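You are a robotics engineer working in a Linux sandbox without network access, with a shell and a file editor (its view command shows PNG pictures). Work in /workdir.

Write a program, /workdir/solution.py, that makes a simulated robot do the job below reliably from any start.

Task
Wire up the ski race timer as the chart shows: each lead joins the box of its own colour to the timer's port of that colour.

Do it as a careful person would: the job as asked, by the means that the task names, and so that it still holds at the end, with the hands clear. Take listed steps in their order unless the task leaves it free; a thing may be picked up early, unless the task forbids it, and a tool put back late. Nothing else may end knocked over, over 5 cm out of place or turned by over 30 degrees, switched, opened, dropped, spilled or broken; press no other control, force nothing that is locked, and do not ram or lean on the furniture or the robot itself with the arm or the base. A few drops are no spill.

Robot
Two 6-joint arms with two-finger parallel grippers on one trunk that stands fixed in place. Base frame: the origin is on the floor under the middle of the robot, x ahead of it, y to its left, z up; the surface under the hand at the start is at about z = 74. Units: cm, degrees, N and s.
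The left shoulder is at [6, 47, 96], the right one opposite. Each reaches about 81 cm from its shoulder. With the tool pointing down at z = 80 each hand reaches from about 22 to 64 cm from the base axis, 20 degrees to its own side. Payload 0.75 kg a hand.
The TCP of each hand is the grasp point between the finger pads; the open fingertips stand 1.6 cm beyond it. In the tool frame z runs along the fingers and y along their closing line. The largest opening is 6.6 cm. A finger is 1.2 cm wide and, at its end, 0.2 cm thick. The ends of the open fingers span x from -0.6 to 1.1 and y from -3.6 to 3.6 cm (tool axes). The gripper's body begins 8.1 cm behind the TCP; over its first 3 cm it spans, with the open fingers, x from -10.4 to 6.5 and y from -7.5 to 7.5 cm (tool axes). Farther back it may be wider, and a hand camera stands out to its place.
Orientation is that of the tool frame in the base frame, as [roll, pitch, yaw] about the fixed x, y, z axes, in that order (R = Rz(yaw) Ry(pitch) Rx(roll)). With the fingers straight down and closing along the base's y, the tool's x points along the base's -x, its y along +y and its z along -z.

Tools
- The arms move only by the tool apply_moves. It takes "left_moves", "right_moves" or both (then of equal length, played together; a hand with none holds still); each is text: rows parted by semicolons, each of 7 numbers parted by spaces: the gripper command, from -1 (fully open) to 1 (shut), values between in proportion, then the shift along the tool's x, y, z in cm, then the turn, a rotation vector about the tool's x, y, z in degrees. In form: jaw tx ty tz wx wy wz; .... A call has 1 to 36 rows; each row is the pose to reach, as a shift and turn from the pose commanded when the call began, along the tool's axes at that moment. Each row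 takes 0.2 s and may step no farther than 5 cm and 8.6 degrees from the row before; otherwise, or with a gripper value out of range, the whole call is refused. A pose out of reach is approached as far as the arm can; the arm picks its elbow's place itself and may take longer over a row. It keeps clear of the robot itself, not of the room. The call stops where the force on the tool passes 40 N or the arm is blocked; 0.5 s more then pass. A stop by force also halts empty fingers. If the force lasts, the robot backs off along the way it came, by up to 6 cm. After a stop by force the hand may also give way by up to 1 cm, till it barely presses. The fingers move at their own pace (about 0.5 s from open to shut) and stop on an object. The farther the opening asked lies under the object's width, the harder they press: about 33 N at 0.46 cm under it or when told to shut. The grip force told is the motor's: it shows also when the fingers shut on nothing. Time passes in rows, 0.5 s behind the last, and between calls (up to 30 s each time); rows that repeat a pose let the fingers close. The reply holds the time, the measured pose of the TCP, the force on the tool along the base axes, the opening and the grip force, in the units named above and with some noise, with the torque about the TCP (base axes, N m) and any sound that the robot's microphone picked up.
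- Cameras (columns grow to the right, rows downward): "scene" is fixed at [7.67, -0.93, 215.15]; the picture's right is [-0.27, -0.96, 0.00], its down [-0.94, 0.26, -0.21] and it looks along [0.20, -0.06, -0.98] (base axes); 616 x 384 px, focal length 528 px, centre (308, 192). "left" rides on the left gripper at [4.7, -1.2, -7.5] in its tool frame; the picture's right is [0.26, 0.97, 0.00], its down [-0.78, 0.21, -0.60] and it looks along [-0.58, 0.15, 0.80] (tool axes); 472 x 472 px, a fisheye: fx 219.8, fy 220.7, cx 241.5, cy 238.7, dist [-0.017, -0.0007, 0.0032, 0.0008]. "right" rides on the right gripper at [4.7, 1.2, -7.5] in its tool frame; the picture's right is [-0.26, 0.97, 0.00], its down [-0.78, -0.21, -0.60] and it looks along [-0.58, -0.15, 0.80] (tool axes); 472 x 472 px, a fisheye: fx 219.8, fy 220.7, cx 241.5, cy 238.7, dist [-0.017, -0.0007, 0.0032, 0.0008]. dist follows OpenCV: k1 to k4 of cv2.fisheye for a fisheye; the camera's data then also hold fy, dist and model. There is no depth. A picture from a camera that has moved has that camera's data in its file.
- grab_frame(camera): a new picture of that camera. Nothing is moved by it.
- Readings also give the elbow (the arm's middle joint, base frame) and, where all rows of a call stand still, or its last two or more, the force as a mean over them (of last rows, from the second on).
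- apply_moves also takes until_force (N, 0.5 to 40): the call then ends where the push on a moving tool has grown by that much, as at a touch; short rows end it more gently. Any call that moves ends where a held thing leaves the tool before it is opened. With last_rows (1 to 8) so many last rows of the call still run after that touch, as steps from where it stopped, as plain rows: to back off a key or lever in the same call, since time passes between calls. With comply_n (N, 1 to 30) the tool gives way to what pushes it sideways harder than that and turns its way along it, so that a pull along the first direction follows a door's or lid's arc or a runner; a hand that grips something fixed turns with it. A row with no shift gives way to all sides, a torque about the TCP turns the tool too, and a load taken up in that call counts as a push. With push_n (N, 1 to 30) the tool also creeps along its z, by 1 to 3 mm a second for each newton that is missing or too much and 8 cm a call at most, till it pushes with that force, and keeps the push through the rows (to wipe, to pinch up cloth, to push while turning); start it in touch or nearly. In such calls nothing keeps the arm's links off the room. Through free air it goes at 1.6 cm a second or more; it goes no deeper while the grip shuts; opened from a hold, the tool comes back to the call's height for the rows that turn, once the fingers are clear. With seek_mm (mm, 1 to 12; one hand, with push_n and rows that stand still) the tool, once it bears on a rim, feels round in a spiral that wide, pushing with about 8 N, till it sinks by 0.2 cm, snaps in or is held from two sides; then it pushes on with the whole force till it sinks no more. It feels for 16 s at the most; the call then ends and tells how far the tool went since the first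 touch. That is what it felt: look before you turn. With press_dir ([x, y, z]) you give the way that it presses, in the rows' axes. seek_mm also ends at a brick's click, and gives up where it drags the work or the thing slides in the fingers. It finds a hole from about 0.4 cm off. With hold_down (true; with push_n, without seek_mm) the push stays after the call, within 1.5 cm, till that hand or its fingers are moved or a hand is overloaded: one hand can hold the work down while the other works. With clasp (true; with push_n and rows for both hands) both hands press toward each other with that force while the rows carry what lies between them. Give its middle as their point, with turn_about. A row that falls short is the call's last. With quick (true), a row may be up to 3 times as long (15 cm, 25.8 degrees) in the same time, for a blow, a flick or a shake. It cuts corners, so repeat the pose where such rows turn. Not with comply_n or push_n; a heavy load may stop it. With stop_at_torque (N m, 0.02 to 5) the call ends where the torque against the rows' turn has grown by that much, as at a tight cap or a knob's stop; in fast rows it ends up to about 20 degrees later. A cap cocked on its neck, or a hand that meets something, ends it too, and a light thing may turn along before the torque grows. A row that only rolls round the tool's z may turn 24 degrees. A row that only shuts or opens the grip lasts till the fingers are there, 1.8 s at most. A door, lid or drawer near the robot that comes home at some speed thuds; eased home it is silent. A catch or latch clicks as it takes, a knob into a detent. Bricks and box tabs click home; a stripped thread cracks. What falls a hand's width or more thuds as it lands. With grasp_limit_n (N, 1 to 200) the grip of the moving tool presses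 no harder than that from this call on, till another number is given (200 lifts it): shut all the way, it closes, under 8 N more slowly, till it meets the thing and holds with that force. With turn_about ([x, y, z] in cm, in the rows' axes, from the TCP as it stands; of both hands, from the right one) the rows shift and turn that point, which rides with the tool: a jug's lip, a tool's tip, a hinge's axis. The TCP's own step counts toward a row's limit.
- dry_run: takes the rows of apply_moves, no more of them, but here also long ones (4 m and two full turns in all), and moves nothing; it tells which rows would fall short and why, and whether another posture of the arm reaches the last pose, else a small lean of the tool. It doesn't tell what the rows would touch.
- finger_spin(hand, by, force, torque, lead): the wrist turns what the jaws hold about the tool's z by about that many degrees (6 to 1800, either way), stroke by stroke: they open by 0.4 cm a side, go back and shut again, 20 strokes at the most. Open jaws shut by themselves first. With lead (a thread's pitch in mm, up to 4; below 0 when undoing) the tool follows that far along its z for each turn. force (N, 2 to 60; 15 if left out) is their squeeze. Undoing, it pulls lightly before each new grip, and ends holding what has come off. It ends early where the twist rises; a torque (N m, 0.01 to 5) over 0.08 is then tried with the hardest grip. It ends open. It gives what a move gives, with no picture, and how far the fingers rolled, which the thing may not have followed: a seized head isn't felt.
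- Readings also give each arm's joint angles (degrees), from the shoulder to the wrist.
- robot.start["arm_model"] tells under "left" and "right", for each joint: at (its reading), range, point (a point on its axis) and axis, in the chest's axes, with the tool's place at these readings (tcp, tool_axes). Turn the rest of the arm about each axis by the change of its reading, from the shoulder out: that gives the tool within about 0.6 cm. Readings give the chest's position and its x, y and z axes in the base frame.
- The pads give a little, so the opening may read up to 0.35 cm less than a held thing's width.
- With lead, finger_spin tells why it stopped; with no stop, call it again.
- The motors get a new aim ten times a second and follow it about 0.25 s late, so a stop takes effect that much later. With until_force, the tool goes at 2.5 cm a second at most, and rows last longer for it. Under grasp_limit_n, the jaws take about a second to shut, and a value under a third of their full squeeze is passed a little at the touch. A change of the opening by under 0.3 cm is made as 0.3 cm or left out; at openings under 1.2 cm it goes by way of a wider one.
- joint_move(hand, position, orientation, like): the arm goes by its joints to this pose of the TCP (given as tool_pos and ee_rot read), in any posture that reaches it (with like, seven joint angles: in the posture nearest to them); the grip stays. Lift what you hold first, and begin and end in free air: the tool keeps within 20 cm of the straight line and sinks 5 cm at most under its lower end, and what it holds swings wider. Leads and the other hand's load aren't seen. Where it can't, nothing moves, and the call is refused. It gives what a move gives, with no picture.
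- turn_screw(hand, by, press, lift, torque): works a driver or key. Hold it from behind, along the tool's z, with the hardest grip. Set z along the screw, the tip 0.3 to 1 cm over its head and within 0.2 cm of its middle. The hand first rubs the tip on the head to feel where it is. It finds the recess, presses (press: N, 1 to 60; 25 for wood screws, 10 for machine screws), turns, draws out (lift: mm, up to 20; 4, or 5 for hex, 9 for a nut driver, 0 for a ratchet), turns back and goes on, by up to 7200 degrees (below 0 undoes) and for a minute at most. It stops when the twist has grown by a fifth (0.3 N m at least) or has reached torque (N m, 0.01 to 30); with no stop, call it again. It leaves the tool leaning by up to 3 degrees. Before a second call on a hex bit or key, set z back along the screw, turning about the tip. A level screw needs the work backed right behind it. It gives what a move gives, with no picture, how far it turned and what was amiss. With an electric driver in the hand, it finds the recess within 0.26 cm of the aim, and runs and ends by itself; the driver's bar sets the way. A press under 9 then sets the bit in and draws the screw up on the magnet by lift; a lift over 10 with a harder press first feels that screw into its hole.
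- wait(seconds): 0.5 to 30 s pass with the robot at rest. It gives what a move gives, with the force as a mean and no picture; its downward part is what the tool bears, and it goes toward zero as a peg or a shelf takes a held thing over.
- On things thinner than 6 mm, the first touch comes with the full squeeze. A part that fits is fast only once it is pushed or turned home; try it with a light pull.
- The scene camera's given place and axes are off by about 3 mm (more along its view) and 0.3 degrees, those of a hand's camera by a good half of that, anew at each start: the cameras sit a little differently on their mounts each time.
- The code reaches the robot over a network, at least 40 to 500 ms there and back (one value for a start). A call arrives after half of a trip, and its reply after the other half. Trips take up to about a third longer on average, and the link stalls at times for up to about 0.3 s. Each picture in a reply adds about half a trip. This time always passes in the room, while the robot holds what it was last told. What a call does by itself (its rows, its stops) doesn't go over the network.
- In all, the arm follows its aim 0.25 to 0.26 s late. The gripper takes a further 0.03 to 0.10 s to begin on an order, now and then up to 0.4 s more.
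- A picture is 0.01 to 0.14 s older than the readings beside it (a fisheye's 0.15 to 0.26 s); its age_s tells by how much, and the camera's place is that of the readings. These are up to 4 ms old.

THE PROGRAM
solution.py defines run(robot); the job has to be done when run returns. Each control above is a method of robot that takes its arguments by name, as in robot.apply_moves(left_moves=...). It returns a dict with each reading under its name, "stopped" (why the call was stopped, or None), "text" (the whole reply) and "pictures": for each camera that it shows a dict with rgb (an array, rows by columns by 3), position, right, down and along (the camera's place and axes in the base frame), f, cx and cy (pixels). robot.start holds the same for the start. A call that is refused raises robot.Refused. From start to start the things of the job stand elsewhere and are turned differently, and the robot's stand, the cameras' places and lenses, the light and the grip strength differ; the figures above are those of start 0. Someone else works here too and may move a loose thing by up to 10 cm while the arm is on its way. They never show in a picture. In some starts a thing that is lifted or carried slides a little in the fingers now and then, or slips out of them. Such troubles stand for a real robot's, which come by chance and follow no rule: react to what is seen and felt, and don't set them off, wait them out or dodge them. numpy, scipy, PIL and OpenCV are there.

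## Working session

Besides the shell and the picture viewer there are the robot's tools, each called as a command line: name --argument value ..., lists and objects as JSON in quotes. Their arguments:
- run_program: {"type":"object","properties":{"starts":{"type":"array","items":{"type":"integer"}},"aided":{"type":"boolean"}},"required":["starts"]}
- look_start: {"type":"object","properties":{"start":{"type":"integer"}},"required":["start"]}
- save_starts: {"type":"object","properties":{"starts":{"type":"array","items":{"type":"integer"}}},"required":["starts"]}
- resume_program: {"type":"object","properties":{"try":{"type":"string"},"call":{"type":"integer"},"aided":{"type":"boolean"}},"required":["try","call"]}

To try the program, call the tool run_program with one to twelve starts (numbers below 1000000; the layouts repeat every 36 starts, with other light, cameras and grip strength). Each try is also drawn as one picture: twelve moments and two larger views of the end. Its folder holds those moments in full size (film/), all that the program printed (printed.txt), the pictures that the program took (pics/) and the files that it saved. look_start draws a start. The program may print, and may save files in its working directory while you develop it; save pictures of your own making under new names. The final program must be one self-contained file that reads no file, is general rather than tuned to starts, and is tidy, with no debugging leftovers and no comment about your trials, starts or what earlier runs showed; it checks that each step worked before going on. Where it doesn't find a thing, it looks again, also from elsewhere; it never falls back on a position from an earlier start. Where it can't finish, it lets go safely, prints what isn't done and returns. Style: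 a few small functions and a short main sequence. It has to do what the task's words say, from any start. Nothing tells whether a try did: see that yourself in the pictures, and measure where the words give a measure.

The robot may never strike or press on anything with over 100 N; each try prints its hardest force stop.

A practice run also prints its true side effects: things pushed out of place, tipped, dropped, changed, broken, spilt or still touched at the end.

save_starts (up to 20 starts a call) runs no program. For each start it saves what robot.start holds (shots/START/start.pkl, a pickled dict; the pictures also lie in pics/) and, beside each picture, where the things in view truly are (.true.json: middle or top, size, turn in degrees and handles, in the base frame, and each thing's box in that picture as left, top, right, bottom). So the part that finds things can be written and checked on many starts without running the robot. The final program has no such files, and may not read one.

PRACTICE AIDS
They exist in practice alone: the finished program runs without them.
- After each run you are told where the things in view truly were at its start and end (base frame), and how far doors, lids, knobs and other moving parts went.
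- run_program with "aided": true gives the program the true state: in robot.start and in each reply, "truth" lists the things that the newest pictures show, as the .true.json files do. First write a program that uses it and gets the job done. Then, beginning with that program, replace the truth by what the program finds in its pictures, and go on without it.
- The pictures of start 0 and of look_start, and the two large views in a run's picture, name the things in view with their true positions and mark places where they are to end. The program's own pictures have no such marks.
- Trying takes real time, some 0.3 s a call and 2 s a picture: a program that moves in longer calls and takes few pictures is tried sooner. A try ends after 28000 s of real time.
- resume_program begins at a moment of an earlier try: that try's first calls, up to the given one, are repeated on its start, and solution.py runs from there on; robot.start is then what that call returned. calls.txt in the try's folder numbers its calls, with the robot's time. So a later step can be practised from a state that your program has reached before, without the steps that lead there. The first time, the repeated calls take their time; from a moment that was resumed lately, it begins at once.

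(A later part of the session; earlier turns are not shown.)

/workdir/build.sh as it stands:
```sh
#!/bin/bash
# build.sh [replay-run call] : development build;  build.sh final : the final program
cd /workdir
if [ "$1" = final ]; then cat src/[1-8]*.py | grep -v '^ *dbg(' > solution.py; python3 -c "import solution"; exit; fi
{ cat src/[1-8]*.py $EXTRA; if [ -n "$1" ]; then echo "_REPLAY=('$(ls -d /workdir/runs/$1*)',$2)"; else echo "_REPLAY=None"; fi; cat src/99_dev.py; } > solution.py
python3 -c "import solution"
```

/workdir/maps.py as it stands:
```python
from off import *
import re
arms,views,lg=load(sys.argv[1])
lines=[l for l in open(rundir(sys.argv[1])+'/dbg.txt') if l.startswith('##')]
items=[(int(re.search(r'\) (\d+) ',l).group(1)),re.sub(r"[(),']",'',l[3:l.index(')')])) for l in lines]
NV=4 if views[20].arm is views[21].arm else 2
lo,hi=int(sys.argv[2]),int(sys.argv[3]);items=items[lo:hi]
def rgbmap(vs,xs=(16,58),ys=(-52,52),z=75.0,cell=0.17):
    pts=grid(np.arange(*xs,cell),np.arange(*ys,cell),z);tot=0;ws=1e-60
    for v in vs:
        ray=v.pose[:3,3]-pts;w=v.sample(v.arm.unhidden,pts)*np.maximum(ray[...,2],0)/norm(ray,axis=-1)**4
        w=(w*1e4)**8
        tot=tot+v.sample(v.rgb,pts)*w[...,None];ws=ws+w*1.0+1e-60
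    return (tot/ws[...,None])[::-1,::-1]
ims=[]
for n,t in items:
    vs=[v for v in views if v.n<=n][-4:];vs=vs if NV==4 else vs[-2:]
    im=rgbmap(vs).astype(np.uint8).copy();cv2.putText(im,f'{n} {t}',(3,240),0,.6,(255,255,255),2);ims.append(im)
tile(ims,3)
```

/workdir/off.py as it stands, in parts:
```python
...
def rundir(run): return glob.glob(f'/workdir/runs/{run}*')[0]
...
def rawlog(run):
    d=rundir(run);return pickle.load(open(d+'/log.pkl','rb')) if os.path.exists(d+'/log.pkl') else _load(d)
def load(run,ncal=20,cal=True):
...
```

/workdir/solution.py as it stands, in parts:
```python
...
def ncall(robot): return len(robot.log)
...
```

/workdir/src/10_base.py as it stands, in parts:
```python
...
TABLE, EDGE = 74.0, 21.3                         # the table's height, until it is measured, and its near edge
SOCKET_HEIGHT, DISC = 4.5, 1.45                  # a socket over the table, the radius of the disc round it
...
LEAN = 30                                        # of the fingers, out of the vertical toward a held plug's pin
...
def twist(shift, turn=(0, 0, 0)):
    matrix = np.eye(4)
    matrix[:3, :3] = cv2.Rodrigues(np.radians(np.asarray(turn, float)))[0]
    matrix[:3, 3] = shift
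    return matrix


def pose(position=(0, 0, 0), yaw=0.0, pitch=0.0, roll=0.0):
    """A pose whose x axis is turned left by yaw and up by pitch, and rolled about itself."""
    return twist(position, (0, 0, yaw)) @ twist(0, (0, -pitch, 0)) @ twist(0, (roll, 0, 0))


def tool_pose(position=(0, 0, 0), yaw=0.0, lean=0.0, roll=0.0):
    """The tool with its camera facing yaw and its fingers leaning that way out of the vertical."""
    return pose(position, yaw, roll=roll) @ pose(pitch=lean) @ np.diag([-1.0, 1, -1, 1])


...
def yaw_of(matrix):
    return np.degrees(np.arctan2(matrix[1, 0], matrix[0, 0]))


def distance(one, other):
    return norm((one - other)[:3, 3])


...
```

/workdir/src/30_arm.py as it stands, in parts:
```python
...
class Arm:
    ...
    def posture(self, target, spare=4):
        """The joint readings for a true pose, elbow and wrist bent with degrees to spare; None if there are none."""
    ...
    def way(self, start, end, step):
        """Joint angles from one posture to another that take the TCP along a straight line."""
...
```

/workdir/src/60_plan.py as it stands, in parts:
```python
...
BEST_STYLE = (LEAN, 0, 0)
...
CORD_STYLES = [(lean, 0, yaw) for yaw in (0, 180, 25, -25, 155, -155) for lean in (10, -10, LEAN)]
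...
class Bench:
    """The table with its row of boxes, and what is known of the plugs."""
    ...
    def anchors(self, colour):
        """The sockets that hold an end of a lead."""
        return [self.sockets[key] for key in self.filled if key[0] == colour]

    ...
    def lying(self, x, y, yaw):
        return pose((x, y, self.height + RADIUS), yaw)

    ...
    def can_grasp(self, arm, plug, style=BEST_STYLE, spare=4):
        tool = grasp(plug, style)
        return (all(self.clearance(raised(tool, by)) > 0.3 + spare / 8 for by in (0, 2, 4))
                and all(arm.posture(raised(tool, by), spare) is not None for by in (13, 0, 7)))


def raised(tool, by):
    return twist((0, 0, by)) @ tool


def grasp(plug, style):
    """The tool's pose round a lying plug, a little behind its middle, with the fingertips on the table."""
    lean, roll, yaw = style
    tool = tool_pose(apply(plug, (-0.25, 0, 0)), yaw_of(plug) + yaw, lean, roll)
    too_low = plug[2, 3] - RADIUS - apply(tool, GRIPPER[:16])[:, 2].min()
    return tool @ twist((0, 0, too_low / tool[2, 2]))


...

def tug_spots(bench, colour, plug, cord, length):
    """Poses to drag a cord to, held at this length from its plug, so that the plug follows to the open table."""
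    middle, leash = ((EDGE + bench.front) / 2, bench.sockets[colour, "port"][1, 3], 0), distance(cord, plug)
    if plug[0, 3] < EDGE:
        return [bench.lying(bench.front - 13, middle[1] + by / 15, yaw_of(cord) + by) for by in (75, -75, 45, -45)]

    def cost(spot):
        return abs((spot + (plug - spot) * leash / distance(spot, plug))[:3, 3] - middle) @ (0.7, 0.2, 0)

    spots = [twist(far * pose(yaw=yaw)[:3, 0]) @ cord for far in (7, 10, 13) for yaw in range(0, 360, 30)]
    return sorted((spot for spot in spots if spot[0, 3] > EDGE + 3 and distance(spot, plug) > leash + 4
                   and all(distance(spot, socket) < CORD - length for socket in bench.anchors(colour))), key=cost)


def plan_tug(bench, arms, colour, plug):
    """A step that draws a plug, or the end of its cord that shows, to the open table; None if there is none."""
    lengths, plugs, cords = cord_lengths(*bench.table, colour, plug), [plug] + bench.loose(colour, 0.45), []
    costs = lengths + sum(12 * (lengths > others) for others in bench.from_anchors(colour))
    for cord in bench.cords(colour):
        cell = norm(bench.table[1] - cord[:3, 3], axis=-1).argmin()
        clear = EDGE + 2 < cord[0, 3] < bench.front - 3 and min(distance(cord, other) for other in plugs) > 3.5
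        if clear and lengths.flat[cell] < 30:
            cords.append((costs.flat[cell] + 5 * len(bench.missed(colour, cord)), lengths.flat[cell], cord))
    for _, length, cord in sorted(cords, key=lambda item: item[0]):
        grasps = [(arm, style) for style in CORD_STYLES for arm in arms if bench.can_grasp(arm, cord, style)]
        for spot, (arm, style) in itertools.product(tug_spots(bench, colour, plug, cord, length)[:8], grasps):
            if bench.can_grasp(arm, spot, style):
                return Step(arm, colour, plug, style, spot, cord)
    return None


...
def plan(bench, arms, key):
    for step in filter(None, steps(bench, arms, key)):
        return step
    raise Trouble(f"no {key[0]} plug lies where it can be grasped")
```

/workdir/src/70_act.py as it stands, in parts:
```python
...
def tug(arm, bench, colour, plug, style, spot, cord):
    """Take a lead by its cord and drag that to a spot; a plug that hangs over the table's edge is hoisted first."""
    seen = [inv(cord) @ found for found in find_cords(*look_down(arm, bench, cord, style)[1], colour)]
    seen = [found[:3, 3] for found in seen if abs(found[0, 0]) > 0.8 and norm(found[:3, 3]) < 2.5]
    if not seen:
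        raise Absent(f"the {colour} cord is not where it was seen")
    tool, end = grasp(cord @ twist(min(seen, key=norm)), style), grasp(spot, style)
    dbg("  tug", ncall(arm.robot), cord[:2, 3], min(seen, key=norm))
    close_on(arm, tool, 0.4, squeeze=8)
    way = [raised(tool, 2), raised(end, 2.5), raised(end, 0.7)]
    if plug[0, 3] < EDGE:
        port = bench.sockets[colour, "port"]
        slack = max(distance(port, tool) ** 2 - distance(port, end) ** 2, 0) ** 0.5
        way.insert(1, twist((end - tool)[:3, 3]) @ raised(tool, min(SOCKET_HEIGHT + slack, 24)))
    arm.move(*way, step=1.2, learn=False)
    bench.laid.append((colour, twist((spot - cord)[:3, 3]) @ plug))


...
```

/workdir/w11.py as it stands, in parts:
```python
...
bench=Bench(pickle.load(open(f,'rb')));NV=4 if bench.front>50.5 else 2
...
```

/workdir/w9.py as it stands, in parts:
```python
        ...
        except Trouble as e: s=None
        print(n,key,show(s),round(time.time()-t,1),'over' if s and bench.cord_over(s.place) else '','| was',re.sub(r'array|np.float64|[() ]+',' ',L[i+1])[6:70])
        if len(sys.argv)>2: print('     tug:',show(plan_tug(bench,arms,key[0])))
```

View /workdir/v/a.png

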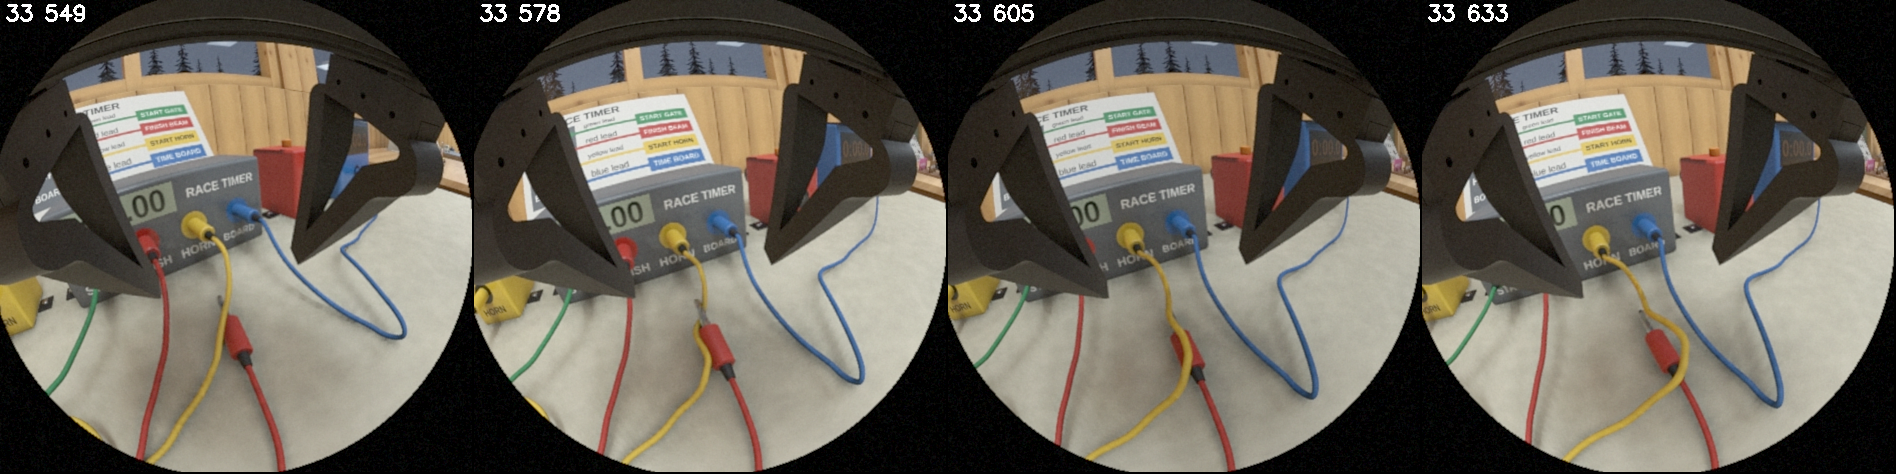

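```bash
cd /workdir; python3 maps.py 035_start59 0 15 >/dev/null
```

```text
(no output)
```

View /workdir/v/a.png

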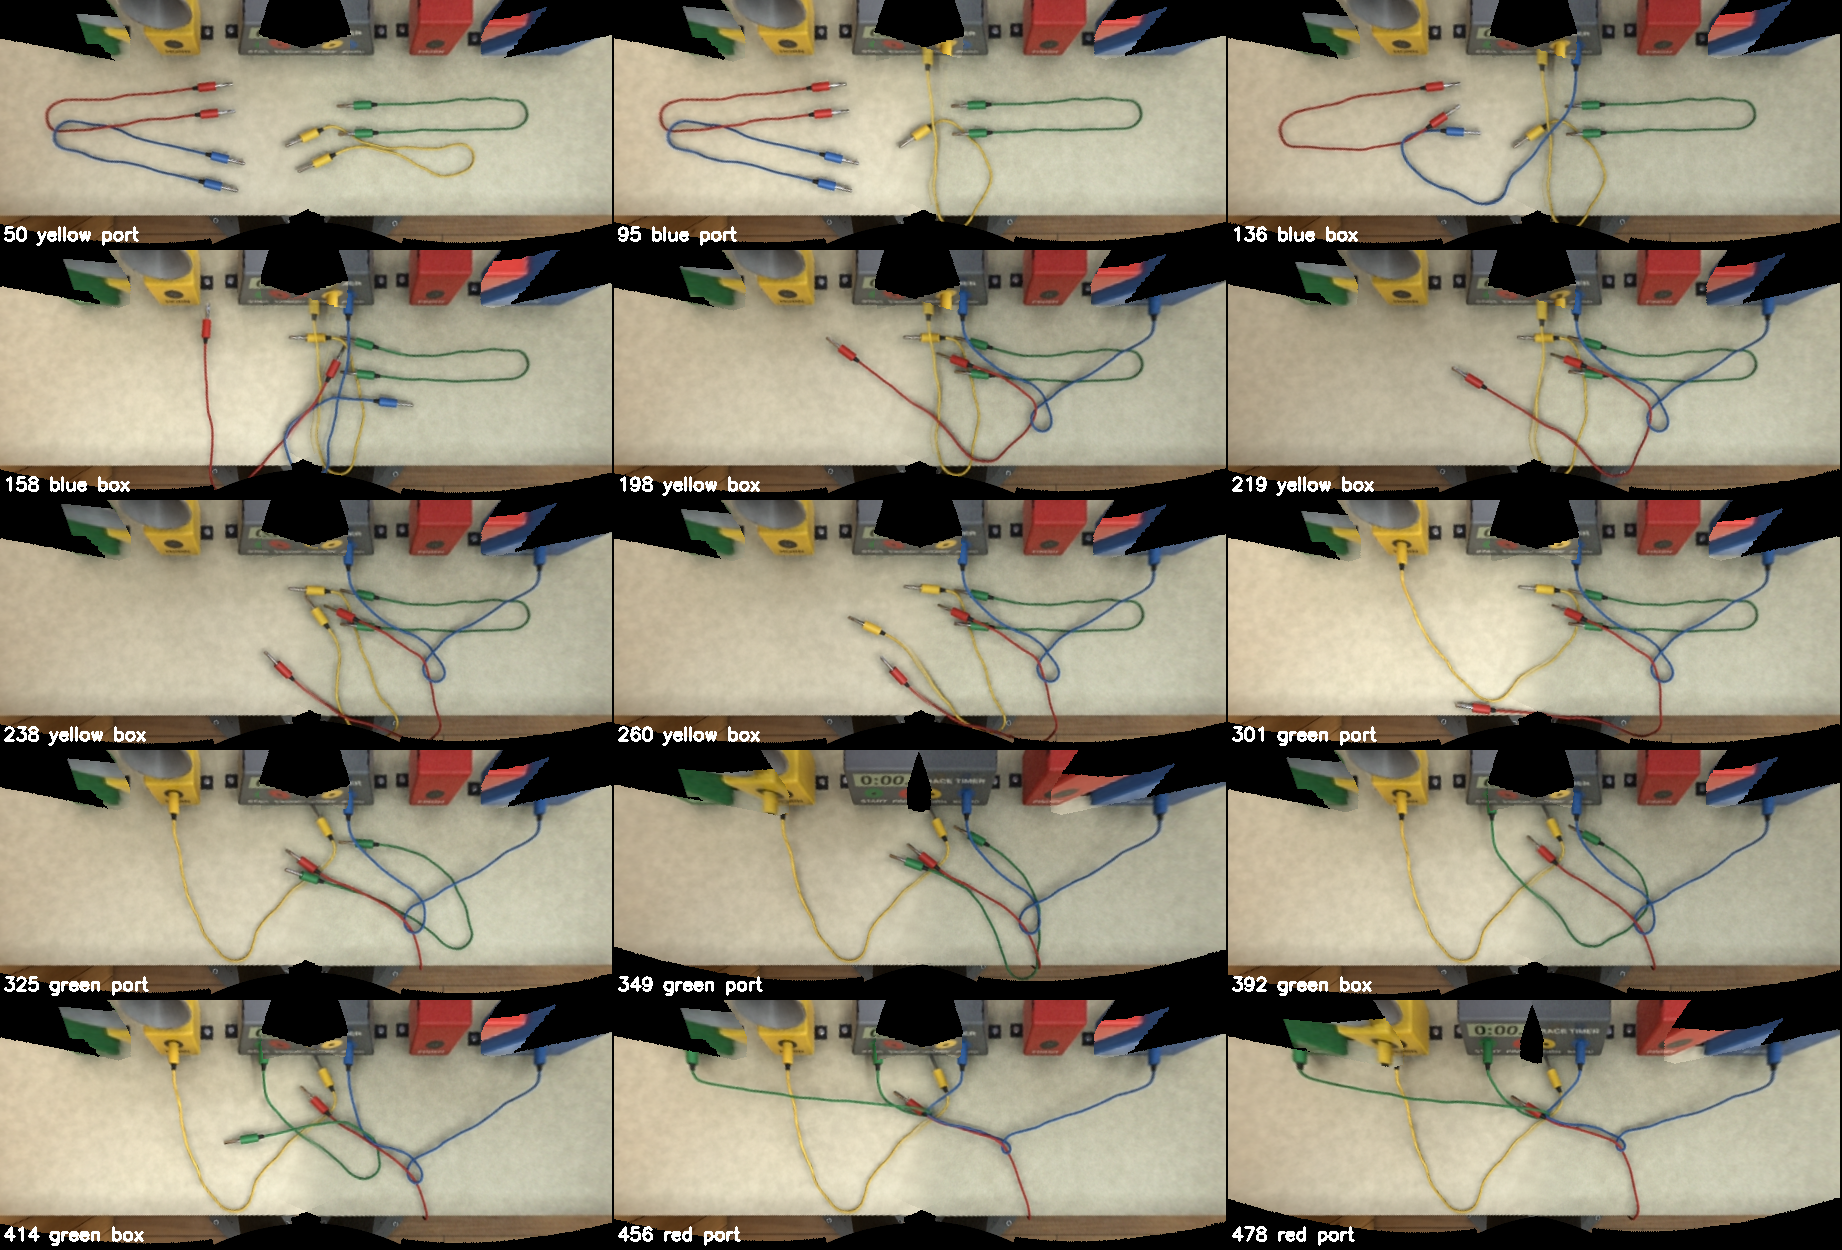

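```bash
cd /workdir; python3 maps.py 035_start59 17 29 >/dev/null; cp v/a.png v/b.png; python3 - <<'E'
from off import *
st,lg=rawlog('035_start59')
for n in list(range(705,712))+list(range(727,734))+list(range(748,754))+list(range(769,775)):
    nm,kw,r=lg[n-1]
    if nm!='apply_moves': continue
    h='left' if 'left_moves' in kw else 'right'
    print(n,h[0],len(kw[h+'_moves'].split(';')),np.round(r[h+'_tool_pos'],1),r[h+'_width'],r[h+'_grip_force'],np.round(r[h+'_contact_force']))
E
```

```text
705 r 5 [ 31.  -12.4  75.9] 2.46 0.0 [-5. -5. 13.]
706 r 2 [ 31.  -12.3  75.9] 2.52 0.0 [-1. -1. -0.]
707 r 3 [ 31.  -12.3  75.9] 0.06 23.9 [-2. -2.  1.]
708 r 36 [36.2  6.3 97.5] 0.06 24.8 [ -4. -13.  -4.]
709 r 36 [36.   6.7 80.4] 0.06 23.4 [-1. -0.  3.]
710 r 7 [36.2  6.8 76.7] 0.06 24.1 [-4. -6.  2.]
711 r 3 [36.3  6.8 76.8] 2.46 0.0 [-3. -4.  2.]
727 l 4 [25.2 -1.1 75.7] 2.58 0.4 [-1.  3. 12.]
728 l 2 [25.2 -1.1 75.7] 2.58 1.3 [-2.  4.  4.]
729 l 3 [25.2 -1.1 75.7] 0.24 8.8 [-3.  6.  2.]
730 l 36 [36.   7.9 88.7] 0.24 9.3 [ 4. -5.  1.]
731 l 16 [36.2  7.8 76.6] 0.24 9.6 [ 1. -1.  3.]
732 l 3 [36.2  7.9 76.4] 2.52 0.1 [-1.  2.  3.]
733 l 7 [36.   8.1 87.9] 2.52 0.0 [ 0.  0. -4.]
748 l 3 [27.3  0.9 75.7] 2.49 0.1 [-4. 11.  9.]
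749 l 2 [27.4  0.8 75.7] 2.52 0.1 [-1.  3.  3.]
750 l 3 [27.4  0.7 75.7] 0.3 10.2 [-4.  7.  0.]
751 l 36 [36.2  7.5 85.8] 0.3 9.5 [ 0. -1.  3.]
752 l 13 [36.3  7.5 76.7] 0.3 10.2 [ 2. -1.  3.]
753 l 3 [36.3  7.6 76.6] 2.49 0.0 [-0. -0.  2.]
769 l 3 [30.6  0.5 75.7] 2.52 1.1 [ 1. -2. 12.]
770 l 2 [30.6  0.5 75.7] 2.52 0.7 [ 1. -1.  4.]
771 l 3 [30.8  0.6 75.7] 0.15 18.2 [ 5. -4.  4.]
772 l 36 [36.1  7.5 81.8] 0.15 18.0 [ 1. -2.  2.]
773 l 9 [36.2  7.6 76.5] 0.15 17.9 [ 0. -2.  3.]
774 l 3 [36.2  7.7 76.3] 2.55 0.0 [-1. -0.  2.]
```

View /workdir/v/b.png

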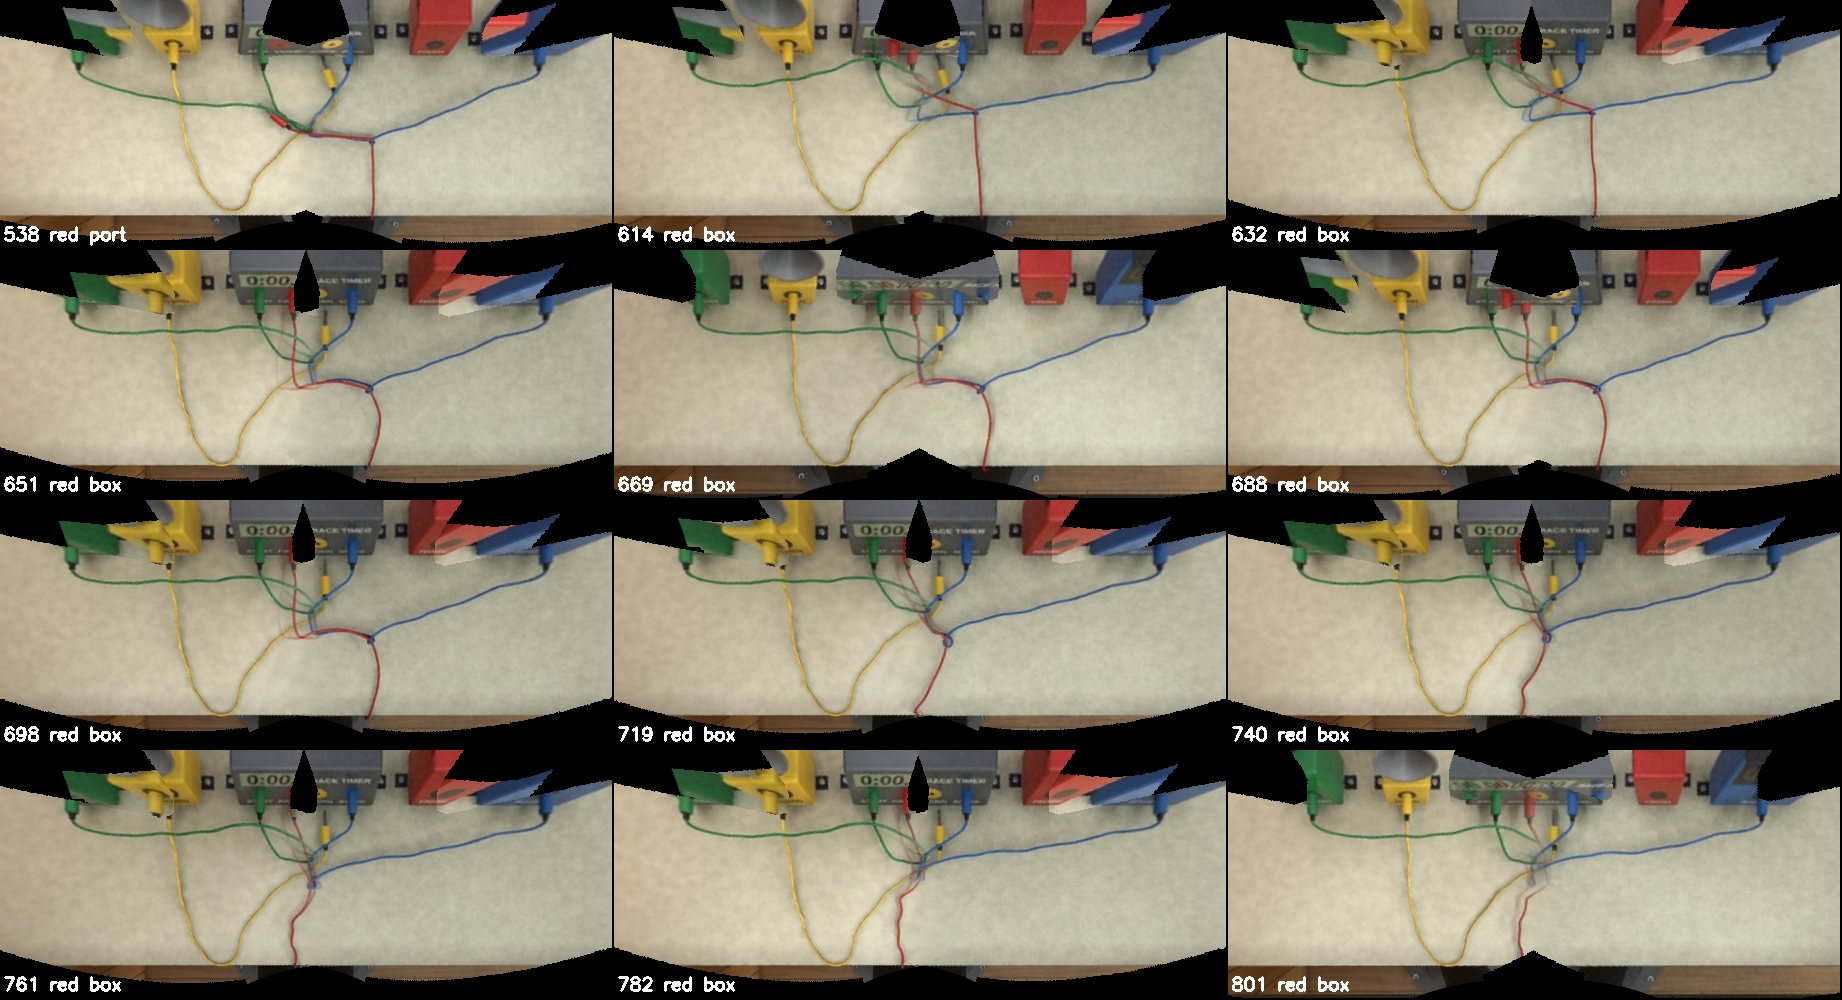

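```bash
cd /workdir; mkdir -p old/src11 && cp src/*.py old/src11/; python3 - <<'E'
def sub(f,a,b):
    s=open('src/'+f).read(); assert s.count(a)==1,(f,a,s.count(a)); open('src/'+f,'w').write(s.replace(a,b))
sub('60_plan.py','''def tug_spots(bench, colour, plug, cord, length):
    """Poses to drag a cord to, held at this length from its plug, so that the plug follows to the open table."""
    middle, leash = ((EDGE + bench.front) / 2, bench.sockets[colour, "port"][1, 3], 0), distance(cord, plug)
    if plug[0, 3] < EDGE:
        return [bench.lying(bench.front - 13, middle[1] + by / 15, yaw_of(cord) + by) for by in (75, -75, 45, -45)]
''','''def hoist(bench, colour, plug, cord, style):
    """If a plug hangs over the table's edge, the pose high over its lead's socket that draws it up; as a list."""
    y = [*bench.anchors(colour), bench.sockets[colour, "port"]][0][1, 3]
    top = tool_pose((bench.front - 2, y, bench.height + 28), yaw_of(cord) + style[2], LEAN)
    return [top] if plug[0, 3] < EDGE else []


def tug_spots(bench, colour, plug, cord, length):
    """Poses to drag a cord to, held at this length from its plug, so that the plug follows to the open table."""
    middle, leash = ((EDGE + bench.front) / 2, bench.sockets[colour, "port"][1, 3], 0), distance(cord, plug)
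    for top in hoist(bench, colour, plug, cord, BEST_STYLE):
        return [bench.lying(bench.front - 11, top[1, 3] + aside, yaw_of(cord)) for aside in (-15, 15, -8, 8)]
''')
sub('60_plan.py','''        if clear and lengths.flat[cell] < 30:
''','''        if clear and lengths.flat[cell] < (30 if plug[0, 3] > EDGE else 7):
''')
sub('60_plan.py','''        grasps = [(arm, style) for style in CORD_STYLES for arm in arms if bench.can_grasp(arm, cord, style)]
''','''        grasps = [(arm, style) for style in CORD_STYLES for arm in arms if bench.can_grasp(arm, cord, style)
                  and all(arm.posture(top) is not None for top in hoist(bench, colour, plug, cord, style))]
''')
sub('70_act.py','''    way = [raised(tool, 2), raised(end, 2.5), raised(end, 0.7)]
    if plug[0, 3] < EDGE:
        port = bench.sockets[colour, "port"]
        slack = max(distance(port, tool) ** 2 - distance(port, end) ** 2, 0) ** 0.5
        way.insert(1, twist((end - tool)[:3, 3]) @ raised(tool, min(SOCKET_HEIGHT + slack, 24)))
''','''    way = [raised(tool, 2), *hoist(bench, colour, plug, cord, style), raised(end, 2.5), raised(end, 0.7)]
''')
E
cat w11.py; sed -n '612,615p' runs/035_start59/calls.txt; for n in 614 651 719 740 801; do python3 w11.py 035_start59 $n red-box yellow-port,blue-port,blue-box,yellow-box,green-port,green-box,red-port 2>&1 | tail -2; done
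```

```text
from off import *
import re
show=lambda s: None if s is None else (s.arm.hand, s.colour, s.plug[:2, 3].round(1).tolist(), s.style, None if s.spot is None else (s.spot[:2, 3].round(1).tolist(), round(yaw_of(s.spot))), None if s.cord is None else s.cord[:2,3])
run,n,key=sys.argv[1],int(sys.argv[2]),tuple(sys.argv[3].split('-'))
arms,views,lg=load(run)
f=rundir(run)+'/sock2.pkl'
if not os.path.exists(f): pickle.dump(find_sockets(views[:20]),open(f,'wb'))
bench=Bench(pickle.load(open(f,'rb')));NV=4 if bench.front>50.5 else 2
bench.table=bench.map(views[20:20+NV],(EDGE-3,bench.front+2),(-55,55))
bench.filled={k:True for k in bench.sockets if k[0][0]+k[1][0] in sys.argv[4].split(',')}
bench.table=bench.map([v for v in views if v.n<=n][-NV:],(EDGE-3,bench.front+2),(-55,55))
t=time.time();print(show(plan(bench,arms,key)),time.time()-t)

612 1319.8 s apply_moves
613 1320.1 s grab_frame
614 1322.2 s joint_move
615 1330.3 s apply_moves
  File "<string>", line 797, in plan
off.Trouble: no red plug lies where it can be grasped
('left', 'red', [48.9, 4.0], (10, 0, 180), ([24.5, 5.0], 0), array([37.5,  5. ])) 3.928722858428955
('left', 'red', [48.9, 2.2], (30, 0, 0), ([32.1, 1.4], 20), array([45.1,  1.4])) 4.513428688049316
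('left', 'red', [48.9, 2.0], (30, 0, 0), ([32.1, 1.4], 20), array([45.1,  1.4])) 4.446159362792969
  File "<string>", line 797, in plan
off.Trouble: no red plug lies where it can be grasped
```

```bash
cd /workdir; for n in 614 651 719 740 801; do python3 w11.py 035_start59 $n red-box yp,bp,bb,yb,gp,gb,rp 2>&1 | tail -1; done
python3 - <<'E'
from off import *
arms,views,lg=load('035_start59')
for front in (45,50,55):
  for y in (-12,-2,8,18):
    print(front,y,[(a.hand[0],[l for l in (-10,10,30,45,60) if a.posture(tool_pose((front-2,y,102),0,l)) is not None]) for a in arms])
bench=Bench(pickle.load(open(rundir('035_start59')+'/sock2.pkl','rb')))
for x in (23.5,24.5,26):
  for y in (-20,-10,0,10,20):
    print(x,y,[(a.hand[0],[s[0] for s in CORD_STYLES if s[2]==0 and bench.can_grasp(a,bench.lying(x,y,0),s)]) for a in arms],end=' | ')
  print()
E
```

```text
off.Trouble: no red plug lies where it can be grasped
off.Trouble: no red plug lies where it can be grasped
off.Trouble: no red plug lies where it can be grasped
('left', 'red', [20.9, 0.8], (10, 0, 180), ([37.9, 17.5], 140), array([27.3,  0.8])) 8.330890655517578
off.Trouble: no red plug lies where it can be grasped
45 -12 [('l', []), ('r', [10, 30, 45, 60])]
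45 -2 [('l', [45, 60]), ('r', [30, 45, 60])]
45 8 [('l', [10, 30, 45, 60]), ('r', [])]
45 18 [('l', [-10, 10, 30, 45, 60]), ('r', [])]
50 -12 [('l', []), ('r', [10, 30, 45, 60])]
50 -2 [('l', [60]), ('r', [45, 60])]
50 8 [('l', [30, 45, 60]), ('r', [])]
50 18 [('l', [10, 30, 45, 60]), ('r', [])]
55 -12 [('l', []), ('r', [30, 45, 60])]
55 -2 [('l', []), ('r', [60])]
55 8 [('l', [45, 60]), ('r', [])]
55 18 [('l', [10, 30, 45, 60]), ('r', [])]
23.5 -20 [('l', []), ('r', [])] | 23.5 -10 [('l', []), ('r', [])] | 23.5 0 [('l', []), ('r', [])] | 23.5 10 [('l', []), ('r', [])] | 23.5 20 [('l', []), ('r', [])] | 
24.5 -20 [('l', []), ('r', [-10])] | 24.5 -10 [('l', []), ('r', [-10])] | 24.5 0 [('l', [-10]), ('r', [-10])] | 24.5 10 [('l', [-10]), ('r', [])] | 24.5 20 [('l', [-10]), ('r', [])] | 
26 -20 [('l', []), ('r', [-10])] | 26 -10 [('l', []), ('r', [-10])] | 26 0 [('l', [-10]), ('r', [-10])] | 26 10 [('l', [-10]), ('r', [])] | 26 20 [('l', [-10]), ('r', [])] | 
```

```bash
cd /workdir; python3 - <<'E'
def sub(f,a,b):
    s=open('src/'+f).read(); assert s.count(a)==1,(f,a,s.count(a)); open('src/'+f,'w').write(s.replace(a,b))
s=open('src/60_plan.py').read()
a=s[s.index('def hoist('):s.index('def tug_spots')]
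sub('60_plan.py',a,'''def hoist(bench, arm, plug, cord):
    """The detour, high over the boxes, on which a held cord draws up a plug that hangs over the table's edge."""
    top = tool_pose((bench.front - 2, cord[1, 3] + 7 * arm.side, bench.height + 28), lean=50)
    return [top] if plug[0, 3] < EDGE else []


''')
sub('60_plan.py','''    for top in hoist(bench, colour, plug, cord, BEST_STYLE):
        return [bench.lying(bench.front - 11, top[1, 3] + aside, yaw_of(cord)) for aside in (-15, 15, -8, 8)]
''','''    if plug[0, 3] < EDGE:
        return [bench.lying(bench.front - 11, cord[1, 3] + aside, yaw_of(cord)) for aside in (-13, 13, -7, 7)]
''')
sub('60_plan.py','else 7):','else 8.5):')
sub('60_plan.py','hoist(bench, colour, plug, cord, style))]','hoist(bench, arm, plug, cord))]')
sub('70_act.py','*hoist(bench, colour, plug, cord, style)','*hoist(bench, arm, plug, cord)')
E
for n in 614 651 719 740 801; do python3 w11.py 035_start59 $n red-box yp,bp,bb,yb,gp,gb,rp 2>&1 | tail -1; done
cat > /tmp/extra.py <<'E'
_connect = connect
def connect(arms, bench, key):
    _connect(arms, bench, key)
    if key == ("red", "box"):
        raise SystemExit
_tug = tug
_N = [0]
def tug(arm, bench, colour, plug, style, spot, cord):
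    if colour == "red" and ncall(arm.robot) > 600:
        _N[0] += 1
        if _N[0] > 5: raise SystemExit
    _tug(arm, bench, colour, plug, style, spot, cord)
E
EXTRA=/tmp/extra.py ./build.sh 035_start59 614; tail -62 solution.py | head -8
```

```text
('right', 'red', [20.3, -10.4], (10, 0, 180), ([37.9, -23.4], 0), array([ 24.5, -10.4])) 4.505126953125
('right', 'red', [20.3, -11.4], (10, 0, 0), ([37.9, -25.0], 160), array([ 25.1, -12. ])) 4.653258800506592
('right', 'red', [20.3, 0.0], (10, 0, 0), ([37.9, -14.0], 150), array([24.5, -1. ])) 4.515351295471191
('right', 'red', [20.3, 1.6], (10, 0, 180), ([37.9, -11.4], 10), array([24.1,  1.6])) 4.427083492279053
('right', 'red', [20.3, 2.0], (10, 0, 180), ([37.9, -11.0], 20), array([24.1,  2. ])) 22.126697778701782
    if colour == "red" and ncall(arm.robot) > 600:
        _N[0] += 1
        if _N[0] > 5: raise SystemExit
    _tug(arm, bench, colour, plug, style, spot, cord)
_REPLAY=('/workdir/runs/035_start59',614)

# ======== development wrapper
import sys as _sys, pickle as _pk, time as _time, os as _os, traceback as _tb
```

resume_program --try "035_start59" --call 614 --aided true

```text
start 59: the program ran to its end; ended at 1515 s after 61 calls; force stops 18, the hardest at 47 N; side effects: none; picture: runs/036_start59/film.png
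truly, at the start (base frame, cm): green lead middle [38.6, -25.5, 74.3]; green jack plug middle [35.5, -8.8, 74.7], turned 2.0 degrees; green jack plug middle [40.3, -8.6, 74.7], turned 2.0 degrees; red lead middle [39.3, 32.4, 74.3]; red jack plug middle [38.9, 15.4, 74.7], turned 6.0 degrees; red jack plug middle [43.5, 15.8, 74.7], turned 7.0 degrees; yellow lead middle [32.3, -16.6, 74.3]; yellow jack plug middle [30.5, -1.8, 74.7], turned -154.0 degrees; yellow jack plug middle [34.8, 0.3, 74.7], turned -154.0 degrees; blue lead middle [32.7, 30.6, 74.3]; blue jack plug middle [26.4, 14.8, 74.7], turned -14.0 degrees; blue jack plug middle [31.1, 13.7, 74.7], turned -14.0 degrees; wiring chart middle [72.3, 12.3, 87.3], turned -80.0 degrees
truly, at the end (base frame, cm): green lead middle [43.5, 13.4, 78.5]; green jack plug middle [48.5, 7.8, 78.5], turned 90.0 degrees; green jack plug middle [48.5, 36.0, 78.5], turned -89.0 degrees; red lead middle [41.6, -15.0, 77.2]; red jack plug middle [48.5, 2.6, 78.5], turned 90.0 degrees; red jack plug middle [48.5, -21.0, 78.5], turned -91.0 degrees; yellow lead middle [32.4, 11.3, 74.9]; yellow jack plug middle [48.5, 21.5, 78.5], turned 89.0 degrees; yellow jack plug middle [45.6, -3.7, 74.7], turned 106.0 degrees; blue lead middle [42.3, -14.6, 77.5]; blue jack plug middle [48.5, -7.8, 78.5], turned 91.0 degrees; blue jack plug middle [48.5, -37.0, 78.5], turned 90.0 degrees
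Not yet in the green port: the plug lies badly in the hand.
Not yet in the red port: the plug is held back or has slipped.
Not yet in the red port: the right arm did not get to its goal.
Not yet in the red port: the left hand holds no plug.
```

```bash
cd /workdir; awk '/## \(.red., .box/{f=1} f' runs/036_start59/dbg.txt | grep -v 'descend\|push\|relaxed\|down\|near\|touch' | sed 's/np.float64//g; s/array//g; s/  */ /g' | cut -c1-170 | head -30; grep -c MISMATCH runs/036_start59/dbg.txt; python3 maps.py 036_start59 18 22 >/dev/null; python3 - <<'E'
from off import *
st,lg=rawlog('036_start59')
for n in range(622,632):
    nm,kw,r=lg[n-1]
    if nm!='apply_moves': continue
    h='left' if 'left_moves' in kw else 'right'
    print(n,h[0],len(kw[h+'_moves'].split(';')),np.round(r[h+'_tool_pos'],1),r[h+'_width'],np.round(r[h+'_contact_force']),r.get('heard'),[t['centre'] for t in r.get('truth') or [] if 'red jack' in t['name']])
E
```

```text
## ('red', 'box') 614 [(0.27, 47.9, 1.0, -80), (0.24, 47.9, 4.8, 80), (0.24, 44.7, -4.0, 20), (0.19, 22.7, -10.4, -150)] ['right']
 plan right red [ 20.3 -10.4] (10, 0, 180) (([ 37.89, -23.4 ]), 0) ('TUG', ([ 24.5, -10.4]))
 tug 617 [ 24.5 -10.4] [-0.4 -0. 0. ]
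 width 0.09 624
 call 632 apply_moves stopped: stopped in row 2 (right hand): the force on the tool passed its limit at 47 N (the readings are from after the stop); the commanded pose is
## ('red', 'box') 638 [(0.35, 24.7, -0.4, 150), (0.32, 41.3, -20.6, -80), (0.31, 26.1, -4.8, -80), (0.3, 40.1, -17.8, 110)] ['right']
 plan right red [24.7 -0.4] (30, 0, 0) None 
 close look 640 1.29 0.57 [24.7 -0.4 74.74] [24.6 -0.31 74.75] 150 147 pitch 1.1
 width 1.32 647
 tail first 35
 measure 650 0.42 held [-0.15 -0.05 -0.15] [ 0. -1.64 0.16] socket [0. 0.06 0. ] q [ 44.91 19.19 117.06 -22.05 33.03 67.12]
 trail 655 [-0.08 -2.74 -0.55 -0.42 -0.26 -0.48] [ 0.14 -0.27 0.15 0.04 -0.01 0.5 ]
 sweep 659 0.15 [ 0.47 -0.05 0.1 ] [-3.1, -1.3, -1.3]
 sweep 660 0.08 [ 0.76 -0.04 0.12] [-4.1, -1.0, -0.2]
 call 666 apply_moves stopped: stopped in row 4 (right hand): the force on the tool passed its limit at 40 N (the readings are from after the stop); the commanded pose is
 call 667 apply_moves stopped: stopped in row 4 (right hand): the force on the tool passed its limit at 40 N (the readings are from after the stop); the commanded pose is
 call 668 apply_moves stopped: stopped in row 3 (right hand): the force on the tool passed its limit at 40 N (the readings are from after the stop); the commanded pose is
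 seated 673 0.42 2.99 [-1.51 0.01 0. ] [-0. -0.05 -0.03]
real time 549 calls 675
0
622 r 4 [ 24.  -10.2  76. ] 2.43 [-4. -7. 16.] None [[48.5, 2.6, 78.5], [18.7, -10.2, 49.3]]
623 r 2 [ 24.  -10.2  76. ] 2.46 [-3. -3.  2.] None [[48.5, 2.6, 78.5], [18.7, -10.2, 49.3]]
624 r 3 [ 24.1 -10.2  76. ] 0.09 [0. 1. 0.] None [[48.5, 2.6, 78.5], [18.7, -10.2, 49.3]]
625 r 36 [ 34.  -13.4  88.4] 0.09 [ 4.  7. -2.] None [[48.5, 2.6, 78.5], [18.9, -10.5, 66.1]]
626 r 36 [ 43.8 -16.4  98.2] 0.09 [  1.   8. -13.] None [[48.5, 2.6, 78.5], [34.3, -9.9, 76.2]]
627 r 36 [ 43.8 -18.9  94.2] 0.09 [-1.  4. -2.] None [[48.5, 2.6, 78.5], [33.5, -7.9, 74.8]]
628 r 36 [ 40.2 -20.7  84.8] 0.06 [-1.  7.  0.] None [[48.5, 2.6, 78.5], [26.4, -4.4, 74.8]]
629 r 27 [ 38.1 -20.7  77.5] 0.06 [ 3. 22.  5.] None [[48.5, 2.6, 78.5], [27.0, -3.8, 74.8]]
630 r 3 [ 38.2 -20.6  77.5] 0.6 [ 6. 24.  4.] None [[48.5, 2.6, 78.5], [26.9, -3.8, 74.8]]
631 r 7 [ 38.7 -18.7  89. ] 2.16 [ 11.  29. -17.] None [[48.5, 2.6, 78.5], [26.1, -3.9, 74.8]]
```

View /workdir/v/a.png

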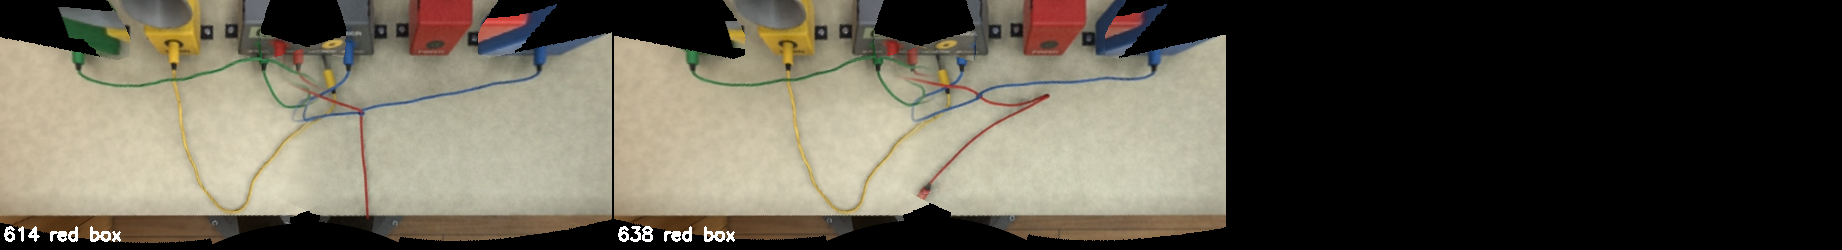

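```bash
cd /workdir; python3 - <<'E'
def sub(f,a,b):
    s=open('src/'+f).read(); assert s.count(a)==1,(f,a,s.count(a)); open('src/'+f,'w').write(s.replace(a,b))
s=open('src/60_plan.py').read()
a=s[s.index('def hoist('):s.index('def tug_spots')]
sub('60_plan.py',a,'''def hoist(bench, arm, plug, tool):
    """The detour, high over the boxes, on which a held cord draws up a plug that hangs over the table's edge."""
    top = tool_pose((bench.front - 2, tool[1, 3] + 7 * arm.side, bench.height + 28), lean=50)
    return [top @ pose(yaw=180 if tool[0, 0] > 0 else 0)] if plug[0, 3] < EDGE else []


''')
sub('60_plan.py','''        return [bench.lying(bench.front - 11, cord[1, 3] + aside, yaw_of(cord)) for aside in (-13, 13, -7, 7)]
''','''        ys = (bench.anchors(colour) or [cord])[0][1, 3] + np.array([-13, -7, 7, 13])
        return [bench.lying(bench.front - 11, y, yaw_of(cord)) for y in sorted(ys, key=lambda y: -abs(y - cord[1, 3]))]
''')
sub('60_plan.py','hoist(bench, arm, plug, cord))]','hoist(bench, arm, plug, grasp(cord, style)))]')
sub('70_act.py','*hoist(bench, arm, plug, cord)','*hoist(bench, arm, plug, tool)')
E
cat > /tmp/t.py <<'E'
s=plan(bench,arms,key);t=grasp(s.cord,s.style);print([s.arm.posture(p).round() for p in [t,*hoist(bench,s.arm,s.plug,t),grasp(s.spot,s.style)]])
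E
cat w11.py /tmp/t.py > w31.py; for n in 614 651 719 740 801; do python3 w31.py 035_start59 $n red-box yp,bp,bb,yb,gp,gb,rp 2>&1 | tail -2; done; EXTRA=/tmp/extra.py ./build.sh 035_start59 614
```

```text
('right', 'red', [20.3, -10.4], (10, 0, 180), ([37.9, -4.5], 0), array([ 24.5, -10.4])) 5.177252531051636
[array([  58.,   35.,  101.,   13.,   49., -126.]), array([ 48.,   9.,  99., -50.,  47., -99.]), array([  50.,   56.,   59.,   10.,   72., -130.])]
('right', 'red', [20.3, -11.4], (10, 0, 0), ([37.9, -4.5], 160), array([ 25.1, -12. ])) 5.503645420074463
[array([  55.,   33.,  107.,   16.,   44., -112.]), array([  47.,    7.,  102.,  -51.,   45., -100.]), array([  49.,   54.,   63.,   12.,   67., -113.])]
('left', 'red', [20.3, 0.0], (10, 0, 0), ([37.9, 9.5], 150), array([24.5, -1. ])) 5.3211095333099365
[array([  66.,   54.,   63.,    7.,   71., -147.]), array([  58.,   27.,   73.,  -48.,   60., -105.]), array([  48.,   50.,   70.,    4.,   69., -165.])]
('left', 'red', [20.3, 1.6], (10, 0, 180), ([37.9, 15.5], 10), array([24.1,  1.6])) 5.503069639205933
[array([  64.,   45.,   81.,   12.,   57., -113.]), array([  56.,   22.,   81.,  -49.,   56., -104.]), array([  41.,   41.,   90.,   10.,   56., -136.])]
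('left', 'red', [20.3, 2.0], (10, 0, 180), ([37.9, 15.5], 20), array([24.1,  2. ])) 26.1974880695343
[array([  64.,   43.,   84.,   13.,   54., -105.]), array([  56.,   22.,   82.,  -50.,   56., -103.]), array([  41.,   40.,   92.,   12.,   54., -127.])]
```

resume_program --try "035_start59" --call 614 --aided true

```text
start 59: the program ran to its end; ended at 1596 s after 88 calls; force stops 0; side effects: none; picture: runs/037_start59/film.png
truly, at the start (base frame, cm): green lead middle [38.6, -25.5, 74.3]; green jack plug middle [35.5, -8.8, 74.7], turned 2.0 degrees; green jack plug middle [40.3, -8.6, 74.7], turned 2.0 degrees; red lead middle [39.3, 32.4, 74.3]; red jack plug middle [38.9, 15.4, 74.7], turned 6.0 degrees; red jack plug middle [43.5, 15.8, 74.7], turned 7.0 degrees; yellow lead middle [32.3, -16.6, 74.3]; yellow jack plug middle [30.5, -1.8, 74.7], turned -154.0 degrees; yellow jack plug middle [34.8, 0.3, 74.7], turned -154.0 degrees; blue lead middle [32.7, 30.6, 74.3]; blue jack plug middle [26.4, 14.8, 74.7], turned -14.0 degrees; blue jack plug middle [31.1, 13.7, 74.7], turned -14.0 degrees; wiring chart middle [72.3, 12.3, 87.3], turned -80.0 degrees
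truly, at the end (base frame, cm): green lead middle [42.9, 13.5, 78.6]; green jack plug middle [48.5, 7.8, 78.5], turned 90.0 degrees; green jack plug middle [48.5, 36.0, 78.5], turned -89.0 degrees; red lead middle [28.0, 1.2, 72.8]; red jack plug middle [48.5, 2.6, 78.5], turned 90.0 degrees; yellow lead middle [31.7, 13.2, 74.9]; yellow jack plug middle [48.5, 21.5, 78.5], turned 89.0 degrees; yellow jack plug middle [43.7, -2.8, 74.8], turned 95.0 degrees; blue lead middle [40.1, -14.1, 77.6]; blue jack plug middle [48.5, -7.8, 78.5], turned 90.0 degrees; blue jack plug middle [48.5, -37.0, 78.5], turned 90.0 degrees
Not yet in the green port: the plug lies badly in the hand.
Not yet in the red port: the plug is held back or has slipped.
Not yet in the red port: the right arm did not get to its goal.
Not yet in the red port: the left hand holds no plug.
Not yet in the red box: the red cord is not where it was seen.
Not yet in the red box: no red plug lies where it can be grasped.
Not yet in the red box: the red cord is not where it was seen.
```

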